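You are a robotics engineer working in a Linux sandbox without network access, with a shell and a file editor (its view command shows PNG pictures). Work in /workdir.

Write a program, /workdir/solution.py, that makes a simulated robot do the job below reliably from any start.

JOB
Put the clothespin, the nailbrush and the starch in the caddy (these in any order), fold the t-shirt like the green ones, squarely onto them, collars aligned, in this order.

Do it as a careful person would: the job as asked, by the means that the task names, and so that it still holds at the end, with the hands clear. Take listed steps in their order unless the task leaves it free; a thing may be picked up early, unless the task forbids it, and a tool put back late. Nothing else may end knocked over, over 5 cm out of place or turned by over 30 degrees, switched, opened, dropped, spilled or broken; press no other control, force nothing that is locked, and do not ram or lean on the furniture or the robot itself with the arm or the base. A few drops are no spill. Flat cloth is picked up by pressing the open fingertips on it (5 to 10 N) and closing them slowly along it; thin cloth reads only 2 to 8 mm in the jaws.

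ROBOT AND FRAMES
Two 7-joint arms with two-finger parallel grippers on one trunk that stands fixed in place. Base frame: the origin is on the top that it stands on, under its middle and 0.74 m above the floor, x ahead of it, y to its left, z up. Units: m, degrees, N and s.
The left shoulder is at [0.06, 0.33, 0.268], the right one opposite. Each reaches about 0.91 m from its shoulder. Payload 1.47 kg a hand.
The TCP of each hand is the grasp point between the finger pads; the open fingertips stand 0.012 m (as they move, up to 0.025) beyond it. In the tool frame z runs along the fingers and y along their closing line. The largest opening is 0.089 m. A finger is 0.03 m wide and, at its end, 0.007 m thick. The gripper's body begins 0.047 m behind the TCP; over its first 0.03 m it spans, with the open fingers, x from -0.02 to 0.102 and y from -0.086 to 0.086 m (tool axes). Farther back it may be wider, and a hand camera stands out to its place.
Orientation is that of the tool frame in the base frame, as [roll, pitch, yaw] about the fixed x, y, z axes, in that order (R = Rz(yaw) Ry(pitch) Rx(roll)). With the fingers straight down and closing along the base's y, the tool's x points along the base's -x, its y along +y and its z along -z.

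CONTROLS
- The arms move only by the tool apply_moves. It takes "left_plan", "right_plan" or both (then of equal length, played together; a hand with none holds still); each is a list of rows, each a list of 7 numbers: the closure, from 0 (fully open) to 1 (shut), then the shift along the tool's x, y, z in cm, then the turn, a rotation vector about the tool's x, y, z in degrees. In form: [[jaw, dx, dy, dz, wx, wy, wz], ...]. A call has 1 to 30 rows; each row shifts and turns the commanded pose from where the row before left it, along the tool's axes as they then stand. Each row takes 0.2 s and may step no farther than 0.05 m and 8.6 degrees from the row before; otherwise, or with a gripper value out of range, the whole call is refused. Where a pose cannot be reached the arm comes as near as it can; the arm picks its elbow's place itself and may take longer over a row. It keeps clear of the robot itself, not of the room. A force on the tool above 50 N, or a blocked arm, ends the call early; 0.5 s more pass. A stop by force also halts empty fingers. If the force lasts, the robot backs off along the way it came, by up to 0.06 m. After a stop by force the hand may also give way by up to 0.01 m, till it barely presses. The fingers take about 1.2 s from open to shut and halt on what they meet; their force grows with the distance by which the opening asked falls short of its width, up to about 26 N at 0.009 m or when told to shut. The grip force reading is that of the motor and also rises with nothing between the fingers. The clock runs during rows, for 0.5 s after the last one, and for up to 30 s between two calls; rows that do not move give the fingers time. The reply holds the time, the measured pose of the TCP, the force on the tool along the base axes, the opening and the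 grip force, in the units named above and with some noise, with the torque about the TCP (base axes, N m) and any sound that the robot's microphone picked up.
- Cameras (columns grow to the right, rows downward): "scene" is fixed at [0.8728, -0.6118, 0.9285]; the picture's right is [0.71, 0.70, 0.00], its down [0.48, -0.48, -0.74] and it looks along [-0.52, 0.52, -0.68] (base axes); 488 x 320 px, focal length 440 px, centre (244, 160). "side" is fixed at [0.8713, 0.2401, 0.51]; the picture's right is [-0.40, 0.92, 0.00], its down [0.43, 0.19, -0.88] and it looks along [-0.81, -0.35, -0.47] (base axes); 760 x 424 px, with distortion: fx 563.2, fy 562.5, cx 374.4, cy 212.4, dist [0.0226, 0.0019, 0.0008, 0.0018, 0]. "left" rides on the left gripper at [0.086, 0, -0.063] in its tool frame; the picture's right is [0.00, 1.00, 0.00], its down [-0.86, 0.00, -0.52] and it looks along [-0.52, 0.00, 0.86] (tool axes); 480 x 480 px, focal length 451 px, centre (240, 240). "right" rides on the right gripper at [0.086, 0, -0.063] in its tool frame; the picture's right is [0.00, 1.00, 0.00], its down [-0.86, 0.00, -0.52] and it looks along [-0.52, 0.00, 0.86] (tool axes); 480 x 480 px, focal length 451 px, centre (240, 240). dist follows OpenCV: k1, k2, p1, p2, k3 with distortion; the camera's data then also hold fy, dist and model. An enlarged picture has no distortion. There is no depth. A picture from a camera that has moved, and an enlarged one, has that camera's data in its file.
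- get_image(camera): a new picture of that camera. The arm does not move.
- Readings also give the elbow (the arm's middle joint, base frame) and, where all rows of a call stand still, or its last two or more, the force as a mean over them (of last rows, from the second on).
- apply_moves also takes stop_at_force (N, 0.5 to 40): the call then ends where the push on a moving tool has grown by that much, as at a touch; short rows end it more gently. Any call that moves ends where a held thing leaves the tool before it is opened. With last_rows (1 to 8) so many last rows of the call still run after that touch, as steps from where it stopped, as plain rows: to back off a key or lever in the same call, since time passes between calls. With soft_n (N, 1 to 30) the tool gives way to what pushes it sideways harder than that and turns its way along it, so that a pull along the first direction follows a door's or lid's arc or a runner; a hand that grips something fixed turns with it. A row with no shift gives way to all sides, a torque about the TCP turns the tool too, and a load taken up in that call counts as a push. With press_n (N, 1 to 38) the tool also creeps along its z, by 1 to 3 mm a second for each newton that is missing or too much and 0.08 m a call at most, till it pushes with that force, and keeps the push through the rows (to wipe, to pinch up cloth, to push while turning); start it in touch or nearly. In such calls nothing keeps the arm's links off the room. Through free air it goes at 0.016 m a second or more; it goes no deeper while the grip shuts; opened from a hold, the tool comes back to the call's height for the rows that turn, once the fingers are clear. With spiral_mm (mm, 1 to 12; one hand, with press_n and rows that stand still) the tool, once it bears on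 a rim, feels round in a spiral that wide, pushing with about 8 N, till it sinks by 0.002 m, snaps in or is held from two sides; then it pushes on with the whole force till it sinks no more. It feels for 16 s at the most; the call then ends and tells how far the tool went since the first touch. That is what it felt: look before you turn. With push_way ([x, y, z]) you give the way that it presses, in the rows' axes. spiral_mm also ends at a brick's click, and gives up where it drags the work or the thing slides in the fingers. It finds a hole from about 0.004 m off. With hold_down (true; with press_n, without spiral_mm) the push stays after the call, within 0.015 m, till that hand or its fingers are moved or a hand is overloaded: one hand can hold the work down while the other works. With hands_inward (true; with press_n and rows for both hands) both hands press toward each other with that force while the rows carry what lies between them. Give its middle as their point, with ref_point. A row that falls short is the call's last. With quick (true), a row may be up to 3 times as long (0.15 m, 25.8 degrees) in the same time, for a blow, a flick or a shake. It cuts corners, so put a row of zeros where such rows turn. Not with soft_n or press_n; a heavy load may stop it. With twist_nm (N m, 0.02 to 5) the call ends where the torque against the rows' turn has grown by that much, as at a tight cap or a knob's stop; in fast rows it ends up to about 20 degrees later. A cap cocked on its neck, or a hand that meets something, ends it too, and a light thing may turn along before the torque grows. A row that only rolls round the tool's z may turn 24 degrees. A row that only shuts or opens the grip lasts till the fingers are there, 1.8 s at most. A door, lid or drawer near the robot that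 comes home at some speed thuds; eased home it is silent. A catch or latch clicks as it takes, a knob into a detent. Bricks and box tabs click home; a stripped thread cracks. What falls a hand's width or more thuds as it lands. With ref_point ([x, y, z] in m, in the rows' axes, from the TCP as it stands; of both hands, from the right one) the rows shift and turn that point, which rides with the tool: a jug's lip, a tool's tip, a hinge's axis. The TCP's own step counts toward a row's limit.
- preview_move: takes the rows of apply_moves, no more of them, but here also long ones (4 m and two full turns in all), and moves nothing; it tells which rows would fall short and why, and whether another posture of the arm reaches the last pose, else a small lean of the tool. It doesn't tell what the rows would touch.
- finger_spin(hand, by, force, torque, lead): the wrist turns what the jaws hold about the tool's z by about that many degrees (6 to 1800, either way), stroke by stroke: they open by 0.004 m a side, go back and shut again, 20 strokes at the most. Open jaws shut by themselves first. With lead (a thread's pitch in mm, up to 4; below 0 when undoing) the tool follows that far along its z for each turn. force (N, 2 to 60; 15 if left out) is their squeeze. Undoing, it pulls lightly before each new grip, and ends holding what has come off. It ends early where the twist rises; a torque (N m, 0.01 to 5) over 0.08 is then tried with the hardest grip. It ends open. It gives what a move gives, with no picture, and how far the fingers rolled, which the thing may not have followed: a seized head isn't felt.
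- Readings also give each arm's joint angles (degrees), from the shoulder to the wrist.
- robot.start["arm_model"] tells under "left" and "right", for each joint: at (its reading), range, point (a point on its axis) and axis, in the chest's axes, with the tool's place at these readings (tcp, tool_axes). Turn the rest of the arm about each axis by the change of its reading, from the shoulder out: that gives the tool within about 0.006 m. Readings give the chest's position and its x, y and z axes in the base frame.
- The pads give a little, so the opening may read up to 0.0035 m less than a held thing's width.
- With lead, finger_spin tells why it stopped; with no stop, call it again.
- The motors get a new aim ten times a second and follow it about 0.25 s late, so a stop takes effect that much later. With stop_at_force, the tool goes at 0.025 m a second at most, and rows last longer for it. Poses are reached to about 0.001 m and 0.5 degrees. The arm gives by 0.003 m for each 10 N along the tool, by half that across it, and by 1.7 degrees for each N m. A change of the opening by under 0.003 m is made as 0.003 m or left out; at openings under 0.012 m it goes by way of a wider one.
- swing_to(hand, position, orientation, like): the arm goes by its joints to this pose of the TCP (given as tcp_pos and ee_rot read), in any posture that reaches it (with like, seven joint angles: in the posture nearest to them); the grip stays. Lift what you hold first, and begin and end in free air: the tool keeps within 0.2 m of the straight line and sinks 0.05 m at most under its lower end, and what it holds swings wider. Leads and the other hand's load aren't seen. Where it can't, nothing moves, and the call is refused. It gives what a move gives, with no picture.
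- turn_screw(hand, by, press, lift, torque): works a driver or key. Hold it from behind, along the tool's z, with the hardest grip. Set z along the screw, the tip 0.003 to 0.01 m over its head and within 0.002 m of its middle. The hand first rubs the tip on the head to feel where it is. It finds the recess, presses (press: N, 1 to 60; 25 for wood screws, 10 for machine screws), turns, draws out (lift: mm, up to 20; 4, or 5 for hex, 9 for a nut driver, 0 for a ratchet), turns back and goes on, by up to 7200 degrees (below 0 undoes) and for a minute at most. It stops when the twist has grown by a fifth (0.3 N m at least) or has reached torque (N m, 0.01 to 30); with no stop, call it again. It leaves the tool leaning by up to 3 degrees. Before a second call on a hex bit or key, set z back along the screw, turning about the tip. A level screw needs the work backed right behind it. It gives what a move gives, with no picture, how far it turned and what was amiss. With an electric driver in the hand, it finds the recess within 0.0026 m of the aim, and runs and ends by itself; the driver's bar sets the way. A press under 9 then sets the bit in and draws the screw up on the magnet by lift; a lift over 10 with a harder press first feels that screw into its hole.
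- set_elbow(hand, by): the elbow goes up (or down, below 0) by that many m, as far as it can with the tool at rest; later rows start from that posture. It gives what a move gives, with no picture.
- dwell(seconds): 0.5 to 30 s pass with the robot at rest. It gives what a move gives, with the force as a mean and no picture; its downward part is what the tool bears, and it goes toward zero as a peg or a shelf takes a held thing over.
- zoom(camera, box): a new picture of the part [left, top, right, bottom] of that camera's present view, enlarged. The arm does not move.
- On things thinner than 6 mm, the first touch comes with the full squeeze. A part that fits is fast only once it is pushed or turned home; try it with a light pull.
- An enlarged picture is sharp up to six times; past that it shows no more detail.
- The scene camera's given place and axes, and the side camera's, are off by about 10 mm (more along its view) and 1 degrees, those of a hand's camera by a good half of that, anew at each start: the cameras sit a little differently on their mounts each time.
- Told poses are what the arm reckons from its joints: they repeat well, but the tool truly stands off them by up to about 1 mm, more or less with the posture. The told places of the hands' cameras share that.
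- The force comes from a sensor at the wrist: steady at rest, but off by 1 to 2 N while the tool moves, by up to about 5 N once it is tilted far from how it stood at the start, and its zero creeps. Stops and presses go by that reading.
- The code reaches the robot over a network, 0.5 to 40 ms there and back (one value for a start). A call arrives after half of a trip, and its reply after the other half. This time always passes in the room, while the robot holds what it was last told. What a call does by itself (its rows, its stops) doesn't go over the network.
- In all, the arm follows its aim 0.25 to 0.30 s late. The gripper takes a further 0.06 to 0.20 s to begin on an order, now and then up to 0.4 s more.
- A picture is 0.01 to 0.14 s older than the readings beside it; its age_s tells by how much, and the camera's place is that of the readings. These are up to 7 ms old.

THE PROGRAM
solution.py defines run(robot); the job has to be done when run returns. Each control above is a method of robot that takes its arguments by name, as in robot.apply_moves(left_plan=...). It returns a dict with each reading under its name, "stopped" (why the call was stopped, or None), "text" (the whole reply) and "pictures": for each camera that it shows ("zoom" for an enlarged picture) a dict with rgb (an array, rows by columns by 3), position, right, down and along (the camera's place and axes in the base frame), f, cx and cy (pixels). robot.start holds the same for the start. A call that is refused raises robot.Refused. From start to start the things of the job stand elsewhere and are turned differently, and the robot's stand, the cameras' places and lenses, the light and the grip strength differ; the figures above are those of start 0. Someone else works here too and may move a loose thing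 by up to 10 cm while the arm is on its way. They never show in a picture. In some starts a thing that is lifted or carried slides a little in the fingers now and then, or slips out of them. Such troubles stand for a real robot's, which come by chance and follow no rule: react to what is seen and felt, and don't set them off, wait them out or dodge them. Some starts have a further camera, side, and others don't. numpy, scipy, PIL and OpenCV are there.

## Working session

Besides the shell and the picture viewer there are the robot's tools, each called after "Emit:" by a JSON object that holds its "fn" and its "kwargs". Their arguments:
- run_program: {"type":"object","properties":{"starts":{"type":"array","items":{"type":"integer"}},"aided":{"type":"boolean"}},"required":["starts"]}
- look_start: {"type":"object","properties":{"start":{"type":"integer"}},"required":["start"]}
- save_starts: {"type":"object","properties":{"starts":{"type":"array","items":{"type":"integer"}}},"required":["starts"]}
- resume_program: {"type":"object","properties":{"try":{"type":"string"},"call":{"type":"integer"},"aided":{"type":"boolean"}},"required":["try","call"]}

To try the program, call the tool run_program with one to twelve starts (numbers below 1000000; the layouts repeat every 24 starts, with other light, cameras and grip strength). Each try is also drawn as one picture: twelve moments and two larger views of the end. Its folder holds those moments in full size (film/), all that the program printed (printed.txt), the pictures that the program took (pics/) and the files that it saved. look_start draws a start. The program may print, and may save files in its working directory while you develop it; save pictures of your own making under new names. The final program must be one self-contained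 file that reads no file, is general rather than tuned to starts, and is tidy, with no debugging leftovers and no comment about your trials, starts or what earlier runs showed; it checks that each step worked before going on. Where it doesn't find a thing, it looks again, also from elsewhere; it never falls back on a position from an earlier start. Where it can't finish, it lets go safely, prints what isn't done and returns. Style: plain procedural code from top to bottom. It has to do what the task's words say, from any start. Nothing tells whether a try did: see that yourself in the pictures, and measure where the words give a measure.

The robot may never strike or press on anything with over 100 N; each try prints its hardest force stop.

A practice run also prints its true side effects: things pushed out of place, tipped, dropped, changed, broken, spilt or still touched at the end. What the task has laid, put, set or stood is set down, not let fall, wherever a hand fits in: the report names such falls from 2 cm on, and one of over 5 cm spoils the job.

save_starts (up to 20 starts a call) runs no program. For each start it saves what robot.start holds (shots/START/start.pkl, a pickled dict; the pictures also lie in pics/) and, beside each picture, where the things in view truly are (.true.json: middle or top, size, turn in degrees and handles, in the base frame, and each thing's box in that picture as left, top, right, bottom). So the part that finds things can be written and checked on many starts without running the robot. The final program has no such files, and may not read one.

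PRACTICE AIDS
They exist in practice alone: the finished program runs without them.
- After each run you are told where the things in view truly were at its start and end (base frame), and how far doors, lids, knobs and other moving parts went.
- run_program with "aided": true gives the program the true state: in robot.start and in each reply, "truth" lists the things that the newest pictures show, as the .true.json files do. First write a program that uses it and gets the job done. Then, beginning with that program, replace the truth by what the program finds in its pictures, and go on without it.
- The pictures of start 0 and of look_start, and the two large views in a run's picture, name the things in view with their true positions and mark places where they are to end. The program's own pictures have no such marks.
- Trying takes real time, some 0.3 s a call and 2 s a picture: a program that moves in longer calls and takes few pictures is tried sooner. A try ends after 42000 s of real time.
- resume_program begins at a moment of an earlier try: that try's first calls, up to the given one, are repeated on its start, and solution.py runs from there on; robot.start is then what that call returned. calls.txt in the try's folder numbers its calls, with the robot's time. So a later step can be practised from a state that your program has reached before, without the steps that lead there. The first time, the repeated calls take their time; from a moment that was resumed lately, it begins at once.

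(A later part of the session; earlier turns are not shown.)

```bash
cd /workdir; grep -n "items\]\|^pick\|^inside\|^slid\|^room" runs/019_start744/log.txt | cut -c1-190 | sed -n 18,75p
```

```text
33:pick clothespin [0.4055 0.0176] -75.3 {'name': 'clothespin', 'centre': [0.404, 0.022, 0.008], 'size': [0.085, 0.022, 0.016], 'yaw': 105.0, 'tilt': 0, 'foot_top_z': [0.0, 0.016]}
34:  [items] rows 2 t 52.3 real 4 r [0.402, 0.032, 0.042] [285, 4, -14] F[-0.8, 0.4, 0.1] o0.0424 g0.0 e0.18 
35:  [items] rows 1 t 54.2 real 7 r [0.402, 0.032, 0.007] [285, 4, -15] F[-0.3, 0.3, -0.2] o0.0424 g0.0 e0.19 
36:  [items] rows 1 t 55.5 real 5 r [0.402, 0.032, 0.007] [285, 4, -15] F[0.0, -0.1, 0.4] o0.0208 g28.0 e0.19 
37:  [items] rows 3 t 57.4 real 8 r [0.402, 0.032, 0.106] [285, 4, -15] F[-0.4, 0.6, -0.1] o0.0208 g27.6 e0.16 
38:  [items] rows 17 t 61.5 real 14 r [0.178, -0.158, 0.11] [180, -21, 0] F[-0.2, -0.6, -0.5] o0.0208 g27.8 e-0.03 
39:  [items] rows 2 t 62.4 real 5 r [0.178, -0.157, 0.063] [180, -15, 0] F[0.0, 0.0, -0.2] o0.0208 g28.1 e-0.03 
40:  [items] rows 2 t 65.1 real 14 r [0.177, -0.158, 0.019] [180, -15, 0] F[-0.6, 0.0, 1.7] o0.0208 g27.8 e0.01 stopped in row 2 (right hand): the force on the tool changed by as much as was
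41:  [items] rows 5 t 66.8 real 6 r [0.178, -0.158, 0.119] [180, -21, 0] F[0.3, 0.4, -0.3] o0.0284 g0.2 e-0.04 
42:  [items] rows 1 t 67.6 real 3 r [0.177, -0.158, 0.14] [180, -24, 0] F[0.0, -0.1, -0.4] o0.0284 g0.0 e-0.04 
44:  [items] rows 1 t 71.8 real 13 r [0.33, -0.214, 0.459] [270, 0, 31] F[0.3, -0.4, -0.4] o0.0888 g0.0 e-0.06 
45:inside {'nailbrush': 0.94, 'clothespin': 0.82, 'starch': 0.0}
47:  [items] rows 3 t 74.9 real 12 r [0.316, -0.13, 0.16] [285, 0, 0] F[-0.1, -0.1, 0.4] o0.0861 g0.0 e-0.02 
48:  [items] rows 1 t 75.9 real 4 r [0.32, -0.132, 0.061] [285, 0, 0] F[-0.2, 0.1, 0.0] o0.0861 g0.0 e0.04 
49:pick starch [ 0.3202 -0.1313] 14.9 {'name': 'starch', 'centre': [0.319, -0.129, 0.013], 'size': [0.066, 0.036, 0.026], 'yaw': -165.0, 'tilt': 0, 'foot_top_z': [0.0, 0.026]}
50:  [items] rows 2 t 76.9 real 4 r [0.321, -0.131, 0.039] [285, 4, -14] F[-0.4, 0.1, -0.1] o0.0861 g0.1 e0.08 
51:  [items] rows 1 t 78.8 real 6 r [0.32, -0.131, 0.003] [285, 4, -15] F[-0.1, 0.0, 0.1] o0.0861 g0.1 e0.12 
52:  [items] rows 1 t 80.1 real 6 r [0.319, -0.132, 0.005] [285, 4, -14] F[-0.2, 0.1, 1.0] o0.0651 g10.3 e0.12 
53:  [items] rows 3 t 82.1 real 9 r [0.32, -0.131, 0.104] [285, 4, -15] F[-0.1, 0.0, -0.4] o0.0651 g9.9 e0.03 
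54:  [items] rows 16 t 85.8 real 17 r [0.22, -0.184, 0.107] [182, -15, 0] F[-0.4, 0.1, -0.5] o0.0651 g10.1 e-0.07 
55:  [items] rows 2 t 86.8 real 5 r [0.219, -0.184, 0.058] [182, -15, 0] F[0.0, 0.1, -0.9] o0.0651 g10.8 e-0.03 
56:  [items] rows 2 t 89.1 real 10 r [0.22, -0.183, 0.024] [182, -15, 0] F[0.2, -0.3, -0.3] o0.0651 g10.6 e0.01 stopped in row 2 (right hand): the force on the tool changed by as much as was
57:  [items] rows 1 t 89.8 real 5 r [0.22, -0.183, 0.044] [182, -15, 0] F[0.1, 0.2, -0.6] o0.0651 g10.5 e-0.02 
58:  [items] rows 1 t 90.5 real 4 r [0.209, -0.184, 0.059] [182, -15, 0] F[0.0, -0.1, -0.5] o0.0651 g10.7 e-0.05 
59:  [items] rows 2 t 92.9 real 11 r [0.209, -0.184, 0.023] [182, -15, 0] F[-0.4, -0.4, -0.1] o0.0656 g10.1 e-0.00 stopped in row 2 (right hand): the force on the tool changed by as much as 
60:  [items] rows 1 t 93.6 real 4 r [0.21, -0.184, 0.043] [182, -15, 0] F[0.1, 0.0, -1.1] o0.0651 g10.6 e-0.03 
61:  [items] rows 1 t 95.2 real 8 r [0.228, -0.183, 0.06] [181, -15, 0] F[0.1, 0.2, -0.5] o0.0651 g10.3 e-0.02 
62:  [items] rows 2 t 96.6 real 7 r [0.228, -0.183, 0.046] [181, -15, 0] F[-0.3, -0.2, -0.8] o0.0651 g10.0 e-0.01 stopped in row 1 (right hand): the force on the tool changed by as much as w
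63:  [items] rows 1 t 97.3 real 4 r [0.229, -0.183, 0.068] [181, -15, 0] F[0.1, 0.0, -0.6] o0.0651 g10.6 e-0.03 
64:  [items] rows 1 t 98.1 real 4 r [0.22, -0.193, 0.058] [181, -15, 0] F[0.4, -0.1, -1.0] o0.0651 g10.1 e-0.04 
65:  [items] rows 2 t 100.4 real 13 r [0.218, -0.193, 0.021] [182, -15, -1] F[-0.1, -0.1, -0.9] o0.0651 g10.3 e0.00 stopped in row 2 (right hand): the force on the tool changed by as much as
66:  [items] rows 1 t 101.2 real 4 r [0.219, -0.193, 0.042] [182, -15, -1] F[0.2, -0.2, -0.9] o0.0651 g10.5 e-0.02 
67:  [items] rows 1 t 101.9 real 4 r [0.219, -0.174, 0.059] [182, -15, -1] F[-0.4, 0.0, -0.8] o0.0651 g10.0 e-0.03 
68:  [items] rows 2 t 104.3 real 10 r [0.219, -0.173, 0.021] [182, -15, -1] F[0.3, -0.1, -0.5] o0.0651 g9.9 e0.02 stopped in row 2 (right hand): the force on the tool changed by as much as w
69:  [items] rows 1 t 105.1 real 3 r [0.219, -0.174, 0.041] [182, -15, 0] F[-0.2, -0.2, -0.7] o0.0651 g10.3 e-0.01 
70:  [items] rows 2 t 106.2 real 5 r [0.174, -0.184, 0.059] [181, -15, 0] F[-0.2, -0.2, -0.5] o0.0651 g10.6 e-0.08 
71:  [items] rows 2 t 108.2 real 10 r [0.174, -0.184, 0.031] [181, -15, 0] F[0.1, -0.1, -0.7] o0.0651 g10.8 e-0.05 stopped in row 2 (right hand): the force on the tool changed by as much as 
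72:  [items] rows 6 t 110.2 real 8 r [0.174, -0.185, 0.131] [182, -27, 0] F[-0.1, -0.1, -0.2] o0.0724 g0.0 e-0.06 
74:  [items] rows 1 t 114.1 real 13 r [0.33, -0.213, 0.46] [270, 0, 31] F[0.3, -0.3, -0.6] o0.0883 g0.0 e-0.06 
75:inside {'nailbrush': 0.44, 'clothespin': 0.55, 'starch': 1.05}
76:room [0.08 0.   0.04] [ 0.051 -0.176]
86:inside {'nailbrush': 0.72, 'clothespin': 0.48, 'starch': 1.02}
87:slid [ 0.226 -0.361] [ 0.226 -0.36 ] {'name': 'caddy', 'centre': [0.172, -0.184, 0.021], 'size': [0.135, 0.15, 0.042], 'yaw': 92.0, 'tilt': 0, 'foot_top_z': [0.0, 0.042]}
449:inside {'nailbrush': 0.75, 'clothespin': 0.5, 'starch': 1.03}
450:slid [ 0.174 -0.185] [ 0.176 -0.188] {'name': 'caddy', 'centre': [0.225, -0.359, 0.021], 'size': [0.135, 0.15, 0.042], 'yaw': 92.0, 'tilt': 0, 'foot_top_z': [0.0, 0.042]}
```

```bash
cd /workdir; ls; wc -l src/*
```

```text
b.sh
build.sh
cal.py
crop.py
e17.py
e19.py
elb.pkl
kin.py
layouts.pkl
layouts.py
lib0.py
lib1.py
lib2.py
m10.py
m13.py
m19.py
m8.py
mock0.py
mock1.py
mont.py
off.py
pics
places.pkl
rect.py
runs
shots
show.py
solution.py
src
src_009
src_012
src_013
src_014
src_016
src_018
src_019
start0
sub.py
t19.py
tab.py
tc3.py
tc4.py
tcuff.py
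tcuff2.py
tdec.py
telb2.py
telb3.py
telb4.py
telbow.py
tends.py
tfalse.py
tfirst.py
tfirst2.py
tfold.py
them.py
them2.py
thm.py
titems.py
tneck.py
tpair.py
tplace.py
tpush.py
tres.py
tseq.py
tstage.py
ttail.py
view
   77 src/a_head.py
  182 src/b_move.py
  176 src/c_see.py
  192 src/d_items.py
   34 src/dev.py
  221 src/e_shapes.py
  374 src/f_cloth.py
  153 src/g_pile.py
  113 src/h_run.py
    1 src/q0.py
    1 src/q1.py
  190 src/x007.py
   89 src/x008.py
   37 src/x010.py
    5 src/x013.py
    5 src/x014.py
    4 src/x016.py
    4 src/x018.py
   13 src/x019.py
 1871 total
```

```bash
cd /workdir; cat src/a_head.py src/b_move.py src/c_see.py
```

```text
import contextlib
import heapq
import itertools

import cv2
import numpy as np
from scipy.ndimage import gaussian_filter1d, uniform_filter1d
from scipy.optimize import least_squares
from scipy.spatial.transform import Rotation

LEFT, RIGHT = HANDS = ("left", "right")
SHOULDER = {LEFT: np.array([0.06, 0.33]), RIGHT: np.array([0.06, -0.33])}
SHOULDER_Z = 0.268
MAST = np.array([-0.02, 0.0])
CAMERA_IN_TOOL = np.array([0.086, 0.0, -0.063])
FINGERS_DOWN = Rotation.from_euler("xyz", [180, 0, 180], degrees=True)
MAX_OPENING = 0.089
TIP = 0.025  # the fingertips stand this far beyond the TCP at small openings

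# Length, width and height of the rigid things.
SIZE = {
    "starch": (0.066, 0.036, 0.026),
    "nailbrush": (0.078, 0.030, 0.024),
    "clothespin": (0.085, 0.022, 0.016),
    "caddy": (0.150, 0.135, 0.042),
    "pile": (0.218, 0.184, 0.038),
}
PILE_TOP = 0.042

# The robot, its last readings, the openings asked and the camera mount errors.
state = {}


# ---------------------------------------------------------------- geometry

def unit(v):
    return np.asarray(v, float) / max(np.linalg.norm(v), 1e-9)


def direction(degrees):
    return np.array([np.cos(np.radians(degrees)), np.sin(np.radians(degrees))])


def angle_of(v):
    return np.degrees(np.arctan2(v[1], v[0]))


def left_of(v):
    return np.array([-v[1], v[0]])


def distance(a, b):
    return float(np.linalg.norm(np.asarray(a)[:2] - np.asarray(b)[:2]))


def box_along(points, axis):
    """Middle, length and width of the box round the points that lies along axis."""
    axes = np.array([axis, left_of(axis)])
    low, high = (points @ axes.T).min(0), (points @ axes.T).max(0)
    return (low + high) / 2 @ axes, *(high - low)


def tightest_axis(points):
    """The long direction of the smallest rectangle round the points."""
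    _, (a, b), turn = cv2.minAreaRect(np.float32(points * 1000))
    return direction(turn if a > b else turn + 90)


def area_of(polygon):
    return cv2.contourArea(np.float32(polygon))


def depth_in(polygon, point):
    """Distance of the point from the polygon's edge, below zero outside."""
    return cv2.pointPolygonTest(np.float32(polygon * 1000), tuple(map(float, point[:2] * 1000)), True) / 1000


# ---------------------------------------------------------------- arm poses
# A pose is [x, y, z, yaw, lean x, lean y, opening]. The yaw is not wrapped, since the wrist cannot
# turn through its stop; the jaws close across it and the camera sits on its back side. The lean is
# the way, in degrees, in which the fingers point off the vertical.

class NotDone(Exception):
    """A step could not be done."""


def attitude(pose):
    lean = Rotation.from_rotvec([pose[5], -pose[4], 0], degrees=True)
    return lean * Rotation.from_euler("z", pose[3], degrees=True) * FINGERS_DOWN


def fingers_of(pose):
    """The direction in which the fingers point."""
    lean = np.radians(np.hypot(*pose[4:6]))
    return np.append(np.sin(lean) * unit(pose[4:6]), -np.cos(lean))


def bearing(hand, point):
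    """Direction from the shoulder to the point; the wrist's stop lies at this yaw."""
    angle = angle_of(np.asarray(point)[:2] - SHOULDER[hand])
    return (angle + 160) % 360 - 160


def pose_now(hand):
    readings = state["readings"]
    place = np.array(readings[hand + "_tcp_pos"], float)
    turn = Rotation.from_euler("xyz", readings[hand + "_ee_rot"], degrees=True)
    fingers = turn.apply([0, 0, 1])
    lean = unit(fingers[:2]) * np.degrees(np.arccos(np.clip(-fingers[2], -1, 1)))
    yaw = (attitude([0, 0, 0, 0, *lean]) * FINGERS_DOWN.inv()).inv() * turn * FINGERS_DOWN.inv()
    yaw = yaw.as_rotvec(degrees=True)[2]
    wrist = readings[hand + "_joint angles"][6] * (1 if hand == LEFT else -1)
    yaw += 360 * np.round((bearing(hand, place) + 180 + wrist - yaw) / 360)
    return np.array([*place, yaw, *lean, state["opening"][hand]])


def arm_at(hand, pose):
    """The flange's place from the shoulder, the span from shoulder to wrist, and how far out the elbow stands."""
    fingers = fingers_of(pose)
    flange = pose[:3] - 0.247 * fingers - np.append(SHOULDER[hand], SHOULDER_Z)
    wrist = flange - 0.076 * unit(flange - (flange @ fingers) * fingers)
    span = np.linalg.norm(wrist)
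    rise = np.arcsin(wrist[2] / span) + np.arccos(np.clip((span ** 2 - 0.0346) / (0.595 * span), -1, 1))
    return flange, span, 0.298 * np.cos(rise)


def in_reach(hand, pose):
    """True where the arm is neither stretched out nor has its elbow far behind the shoulder."""
    flange, span, elbow = arm_at(hand, pose)
    return 0.125 < span < 0.615 and np.hypot(*flange[:2]) > 0.188 and elbow > (-0.15 if hand == LEFT else -0.11)


def hover(hand, pose, rise):
    """The pose with the fingertips raised, leaning so that the elbow keeps off a wall behind the robot."""
    for lean in range(0, 40, 3):
        raised = np.array([*pose[:4], pose[4] - lean, *pose[5:]])
        raised[:3] += TIP * (fingers_of(pose) - fingers_of(raised)) + (0, 0, rise)
        flange, _, elbow = arm_at(hand, raised)
        if elbow > -0.115 or not 12 < pose[3] - bearing(hand, SHOULDER[hand] + flange[:2]) < 348:
            break
    return raised


def pose_at(hand, point, z, yaw, opening, lean=(0, 0), leeway=84):
    """The pose with the fingertips at the point and height, leaning no more than the arm needs."""
    outward = unit(np.asarray(point) - SHOULDER[hand])
    for extra in sorted(range(-min(leeway, 60), leeway + 1, 3), key=abs):
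        pose = np.array([*point, z, yaw, *(np.asarray(lean) + extra * outward), opening])
        pose[:3] -= TIP * fingers_of(pose)
        if in_reach(hand, pose):
            return pose
    raise NotDone(f"the {hand} hand does not reach {np.round(point, 2)}")


def pinch_pose(hand, point, z, yaw, opening, tilt=0):
    """A pose in which both fingertips come down at once: it leans only about the closing line."""
    point = MAST + max(distance(point, MAST), 0.104) * unit(point - MAST)
    changes = itertools.product(range(-36, 37, 3), range(-60, 61, 10))
    for extra, turn in sorted(changes, key=lambda change: abs(change[0]) + 0.4 * abs(change[1])):
        rise = 0.015 * abs(np.sin(np.radians(tilt + extra)))
        pose = np.array([*point, z + rise, yaw + turn, *((tilt + extra) * direction(yaw + turn)), opening])
        pose[:3] -= TIP * fingers_of(pose)
        if in_reach(hand, pose) and 15 < pose[3] - bearing(hand, point) < 345:
            return pose
    raise NotDone(f"the {hand} hand does not reach {np.round(point, 2)}")


def wound(hand, point, yaw):
    """The same yaw, within the wrist's range."""
    return bearing(hand, point) + (yaw - bearing(hand, point)) % 360


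def half_turns(hand, stations):
    """The half turns to add to the yaws of (point, yaw) stations to keep the wrist off its stop."""
    wrist = [yaw - bearing(hand, point) for point, yaw in stations]
    return 180 * round(1 - (max(wrist) + min(wrist)) / 360)


def eye_pose(hand, point, z, yaw):
    """The pose in which the hand's camera stands over the point and looks straight down."""
    pose = np.array([*point, z, wound(hand, point, yaw), *(-31 * direction(yaw)), MAX_OPENING])
    pose[:3] -= attitude(pose).apply(CAMERA_IN_TOOL)
    return pose


def changed(pose, rise=0.0, opening=None, shift=(0, 0)):
    return np.array([*(pose[:2] + shift), pose[2] + rise, *pose[3:6], pose[6] if opening is None else opening])


# ---------------------------------------------------------------- moving

def row_between(a, b):
    back = attitude(a).inv()
    closure = np.clip(1 - b[6] / MAX_OPENING, 0, 1)
    return [float(v) for v in (closure, *back.apply(b[:3] - a[:3]) * 100, *(back * attitude(b)).as_rotvec(degrees=True))]


def move(*legs, step=0.045, **options):
    """Go through legs, each a dict of a pose for one hand or both. True if nothing ended the move early."""
    hands = [hand for hand in HANDS if any(hand in leg for leg in legs)]
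    paths = {hand: [pose_now(hand)] for hand in hands}
    if step > 0.05:
        options["quick"] = True
    for leg in legs:
        ends = {hand: leg.get(hand, paths[hand][-1]) for hand in hands}
        gaps = {hand: ends[hand] - paths[hand][-1] for hand in hands}
        rows = max(max(np.linalg.norm(gap[:3]) / step,
                       (abs(gap[3]) + np.linalg.norm(gap[4:6])) / (20 if step > 0.05 else 8.2)) for gap in gaps.values())
        rows = max(1, int(np.ceil(rows)))
        for hand in hands:
            paths[hand] += [ends[hand] - np.append(gaps[hand][:6], 0) * k / rows for k in range(rows)[::-1]]
    for first in range(0, len(paths[hands[0]]) - 1, 30):
        parts = {hand: path[first:first + 31] for hand, path in paths.items()}
        plans = {hand + "_plan": list(map(row_between, part, part[1:])) for hand, part in parts.items()}
        reply = state["readings"] = state["robot"].apply_moves(**plans, **options)
        state["opening"].update({hand: part[-1][6] for hand, part in parts.items()})
        report(reply, hands, len(parts[hands[0]]) - 1)  # DEV
        if reply["stopped"] or "short by" in reply["text"]:
            return False
    return True


def carry(*legs, **options):
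    if not move(*legs, **options):
        raise NotDone(f"a move ended early ({state['readings']['stopped'] or 'out of reach'})")


def travel(hand, pose):
    """Take the hand to the pose through free air, with the elbow upright. True if it got there."""
    if tips_now(hand)[2] < 0.13:
        move({hand: hover(hand, pose_now(hand), 0.14 - tips_now(hand)[2])}, step=0.1)
    high, side = hover(hand, pose, max(0, 0.165 - pose[2])), 1 if hand == LEFT else -1
    heading = bearing(hand, high[:3] - 0.247 * fingers_of(high))
    upright = [-side * heading, -10, 0, 110, 0, 80, side * (high[3] - heading - 180)]
    try:
        state["readings"] = state["robot"].swing_to(hand=hand, position=high[:3].tolist(), like=list(map(float, upright)),
                                                    orientation=attitude(high).as_euler("xyz", degrees=True).tolist())
        log("  swung", hand, np.round(upright), state["readings"][hand + "_joint angles"], state["readings"]["time_s"], state["readings"]["stopped"] or "", (pose_now(hand) - high)[:6].round(3))  # DEV
    except state["robot"].Refused:
        log("refused", hand, high.round(2))  # DEV
        move({hand: high}, step=0.12)
    gap = np.abs(pose - pose_now(hand))
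    return max(gap[:3].max(), gap[3:6].max() / 1000, gap[6]) < 0.003 or move({hand: pose})


def opening_of(hand):
    return state["readings"][hand + "_opening"]


def tips_now(hand):
    pose = pose_now(hand)
    return pose[:3] + TIP * fingers_of(pose)


def park(hand):
    side = 1 if hand == LEFT else -1
    travel(hand, pose_at(hand, (0.4, 0.45 * side), 0.22, 180 - 60 * side, MAX_OPENING))


# ---------------------------------------------------------------- pictures

def table_colour(hand, colours):
    """The table's colour as this camera renders it: the commonest nearly grey one in all its pictures."""
    some = colours[::12, ::12].reshape(-1, 3)
    some = some[(np.abs(some[:, :2] - (-0.1, 0.1)).max(1) < 0.3) & (some[:, 2] > 4.2)]
    seen = state["greys"][hand] = np.vstack([state["greys"][hand], some])
    counts, reds, blues = np.histogram2d(*seen[:, :2].T, bins=24, range=((-0.4, 0.2), (-0.2, 0.4)))
    red, blue = np.unravel_index(cv2.GaussianBlur(counts, (0, 0), 1).argmax(), counts.shape)
    return np.median(seen[np.hypot(*(seen[:, :2] - (reds[red] + 0.012, blues[blue] + 0.012)).T) < 0.06], axis=0)


def colour_masks(hand, rgb):
    """Masks of the known colours, judged against the table's."""
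    logs = np.log(cv2.GaussianBlur(np.float32(rgb), (0, 0), 0.8) + 2)
    colours = np.dstack([logs[..., 0] - logs[..., 1], logs[..., 2] - logs[..., 1], logs[..., 1]])
    red, blue, light = np.moveaxis(colours - table_colour(hand, colours), 2, 0)
    masks = {
        "table": (np.hypot(red, blue) < 0.11) & (light > -0.5),
        "yellow": (blue < -0.66) & (red > 0.05) & (red < 0.6 - 0.6 * (blue + 1)) & (red < -0.6 * blue),
        "sun": (blue < -0.58) & (red > 0.7) & (red < -1.9 * blue),
        "teal": (red < -0.2) & (blue > -0.3) & (blue < -0.05),
        "pile": (red < -0.12) & (blue < -0.38),
        "caddy": (red > 0.72) & (blue > -0.5 * red) & (blue < -0.1),
        "starch": (blue + 0.6 * red > 0.075) & (red < 0.2) & (blue > 0.02),
        "starch in the shade": (blue + 0.6 * red > 0.075) & (red < 0.2) & (blue > 0.14),
        "clothespin": (red > 0.25) & (blue > -0.03 - 0.06 * red) & (light > -1.1),
        "nailbrush": (red > 0.2) & (blue < -0.22) & (blue < -0.6 * red) & (blue > -2 * red),
    }
    masks = {name: np.uint8(mask & (light > -1.9)) for name, mask in masks.items()}
    shirt = cv2.erode(masks["yellow"] | masks["sun"], np.ones((9, 9)))
    masks["nailbrush"] &= 1 - cv2.dilate(shirt, np.ones((19, 19)))  # the shirt's blurred edge has its colour
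    return masks


def look(hand):
    """A picture from the hand's camera, taken once its fingers have opened out of the way."""
    if opening_of(hand) < state["opening"][hand] - 0.006:
        state["readings"] = state["robot"].dwell(seconds=1.2)
    view = dict(state["robot"].get_image(camera=hand)["pictures"][hand], hand=hand)
    view["masks"] = colour_masks(hand, view["rgb"])
    return view


def look_down(hand, point, z):
    """A picture from straight above the point."""
    for yaw in sorted(bearing(hand, point) + np.arange(40, 321, 20), key=lambda yaw: abs(yaw - pose_now(hand)[3])):
        if in_reach(hand, eye_pose(hand, point, z, yaw)):
            travel(hand, eye_pose(hand, point, z, yaw))
            break
    return look(hand)


def camera(view, mount=None):
    """Place and axes of the view's camera, corrected for how it sits on its mount."""
    mount = state["mount"][view["hand"]] if mount is None else mount
    axes = np.array([view["right"], view["down"], view["along"]], float).T
    return np.array(view["position"]) + axes @ mount[:3], axes @ Rotation.from_rotvec(mount[3:]).as_matrix()


def pixel_rays(view, pixels):
    centre = np.array([view["cx"], view["cy"]]) - 0.5
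    return np.column_stack([(pixels - centre) / view["f"], np.ones(len(pixels))])


def on_plane(view, pixels, z):
    place, axes = camera(view)
    rays = pixel_rays(view, pixels) @ axes.T
    return place[:2] + rays[:, :2] * (place[2] - z) / np.maximum(-rays[:, 2:], 0.05)


def share_of_table_round(view, contour):
    inner, outer = (cv2.drawContours(np.zeros_like(view["masks"]["table"]), [contour], 0, 1, t) for t in (9, 21))
    cv2.drawContours(inner, [contour], 0, 1, -1)
    return view["masks"]["table"][outer > inner].sum() / max(1, (outer > inner).sum())


def outlines(view, mask, z, bridge=0.0, on_table=0.0):
    """Outlines of a mask's patches on the plane at height z, the largest first."""
    mask = cv2.medianBlur(mask, 3)
    size = 2 * int(bridge / 2 * view["f"] / (view["position"][2] - z)) + 1
    disc = cv2.getStructuringElement(cv2.MORPH_ELLIPSE, (size, size))
    contours, _ = cv2.findContours(cv2.morphologyEx(mask, cv2.MORPH_CLOSE, disc),
                                   cv2.RETR_EXTERNAL, cv2.CHAIN_APPROX_NONE)
    contours = [c for c in contours if len(c) > 30 and share_of_table_round(view, c) >= on_table]
    return sorted((on_plane(view, c[:, 0], z) for c in contours), key=area_of, reverse=True)


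def find_thing(view, name, slack=0.02, near=None):
    """Middle and long axis of the patch that has this thing's colour and size, or None."""
    length, width, height = SIZE[name]
    z = height if name in ("caddy", "pile") else height / 2
    things = []
    bridges = {"clothespin": [0.004], "nailbrush": [0.016, 0.006]}.get(name, [0.016])
    masks = [mask for colour, mask in view["masks"].items() if colour.startswith(name)]
    for outline in (found for mask in masks for gap in bridges for found in outlines(view, mask, z, gap, on_table=0.3)):
        axis = tightest_axis(outline)
        if name == "clothespin":
            hull = cv2.convexHull(np.float32(outline * 1000))
            m = cv2.moments(hull)
            axis = direction(np.degrees(np.arctan2(2 * m["mu11"], m["mu20"] - m["mu02"])) / 2)
        middle, a, b = box_along(outline, axis)
        misfit = max(abs(a - length), abs(b - width))
        if misfit < slack and area_of(outline) > 0.4 * length * width and distance(middle, MAST) > 0.1:
            strayed = 0 if near is None else max(0, distance(middle, near) - 0.03)
            things.append(dict(middle=middle, axis=axis, outline=outline, misfit=misfit + strayed))
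    return min(things, key=lambda thing: thing["misfit"], default=None)


def shirt_mask(view):
    return view["masks"]["yellow"] | view["masks"]["sun"] | view["masks"]["teal"]


def shirt_outline(view, z=0.004, bridge=0.006):
    found = outlines(view, shirt_mask(view), z, bridge)
    return found[0] if found and area_of(found[0]) > 0.004 else None


# ---------------------------------------------------------------- camera mounts

def plan_picture(view, corner, cell=0.0015, size=(800, 520)):
    """The view's fine detail as seen from above on a common grid, and the map from that grid to its pixels."""
    place, axes = camera(view)
    lens = np.array([[view["f"], 0, view["cx"] - 0.5], [0, view["f"], view["cy"] - 0.5], [0, 0, 1]])
    grid = lens @ axes.T @ np.array([[0, cell, 0], [cell, 0, 0], np.append(corner, 0.02) - place]).T
    free = np.ones(view["rgb"].shape[:2], np.uint8)
    free[310:, :100] = free[310:, 380:] = 0
    free, grey = (cv2.warpPerspective(image, grid, size, flags=cv2.WARP_INVERSE_MAP | cv2.INTER_LINEAR)
                  for image in (free, np.log(np.float32(view["rgb"]).sum(2) + 30)))
    detail = cv2.GaussianBlur(grey, (0, 0), 0.8) - cv2.GaussianBlur(grey, (0, 0), 5)
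    return detail, cv2.erode(free, np.ones((31, 31)), borderValue=0), grid


def matched_pixels(plan_a, plan_b, patch=10, search=18):
    """Pixels of the same spots in two views."""
    (a, free_a, grid_a), (b, free_b, grid_b) = plan_a, plan_b
    mask = np.pad((free_a & free_b)[30:-30, 30:-30], 30)
    corners = cv2.goodFeaturesToTrack(a, 60, 0.02, 7, mask=mask, blockSize=7)
    pairs, wide = [], patch + search
    for col, row in [] if corners is None else corners[:, 0].astype(int):
        fit = cv2.matchTemplate(b[row - wide:row + wide + 1, col - wide:col + wide + 1],
                                a[row - patch:row + patch + 1, col - patch:col + patch + 1], cv2.TM_CCOEFF_NORMED)
        y, x = np.unravel_index(fit.argmax(), fit.shape)
        if fit[y, x] > 0.8 and 0 < min(x, y) and max(x, y) < 2 * search:
            fine = [(c - a_) / (4 * b_ - 2 * a_ - 2 * c + 1e-9) for a_, b_, c in (fit[y, x - 1:x + 2], fit[y - 1:y + 2, x])]
            pairs.append([grid_a @ [col, row, 1], grid_b @ [col + x - search + fine[0], row + y - search + fine[1], 1]])
    pairs = np.array(pairs).reshape(-1, 2, 3)
    return pairs[:, 0, :2] / pairs[:, 0, 2:], pairs[:, 1, :2] / pairs[:, 1, 2:]


def calibrate(views):
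    """Find the mount errors of both hand cameras with which the rays to matched spots meet."""
    plans = [plan_picture(view, (-0.12, -0.6)) for view in views]
    matches = []
    for i, j in itertools.combinations(range(len(views)), 2):
        a, b = matched_pixels(plans[i], plans[j])
        matches.append((i, j, pixel_rays(views[i], a), pixel_rays(views[j], b)))
    usual = np.array([0.004, 0.004, 0.007, 0.009, 0.009, 0.009])

    def misses(errors):
        mounts = dict(zip(HANDS, errors.reshape(2, 6) * usual))
        cameras = [camera(view, mounts[view["hand"]]) for view in views]
        gaps = []
        for i, j, a, b in matches:
            across = np.cross(a @ cameras[i][1].T, b @ cameras[j][1].T)
            gaps.append(across @ (cameras[i][0] - cameras[j][0]) / np.linalg.norm(across, axis=1) / 0.001)
        gaps = np.concatenate(gaps)
        return np.append(gaps / (1 + gaps ** 2) ** softness, errors)

    errors = np.zeros(12)
    for softness in (0.25, 0.4):
        errors = least_squares(misses, errors).x
    state["mount"] = dict(zip(HANDS, errors.reshape(2, 6) * usual))
    log("mount", {h: (m * [1000, 1000, 1000, 57, 57, 57]).round(1).tolist() for h, m in state["mount"].items()}, sum(len(m[2]) for m in matches))  # DEV
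```

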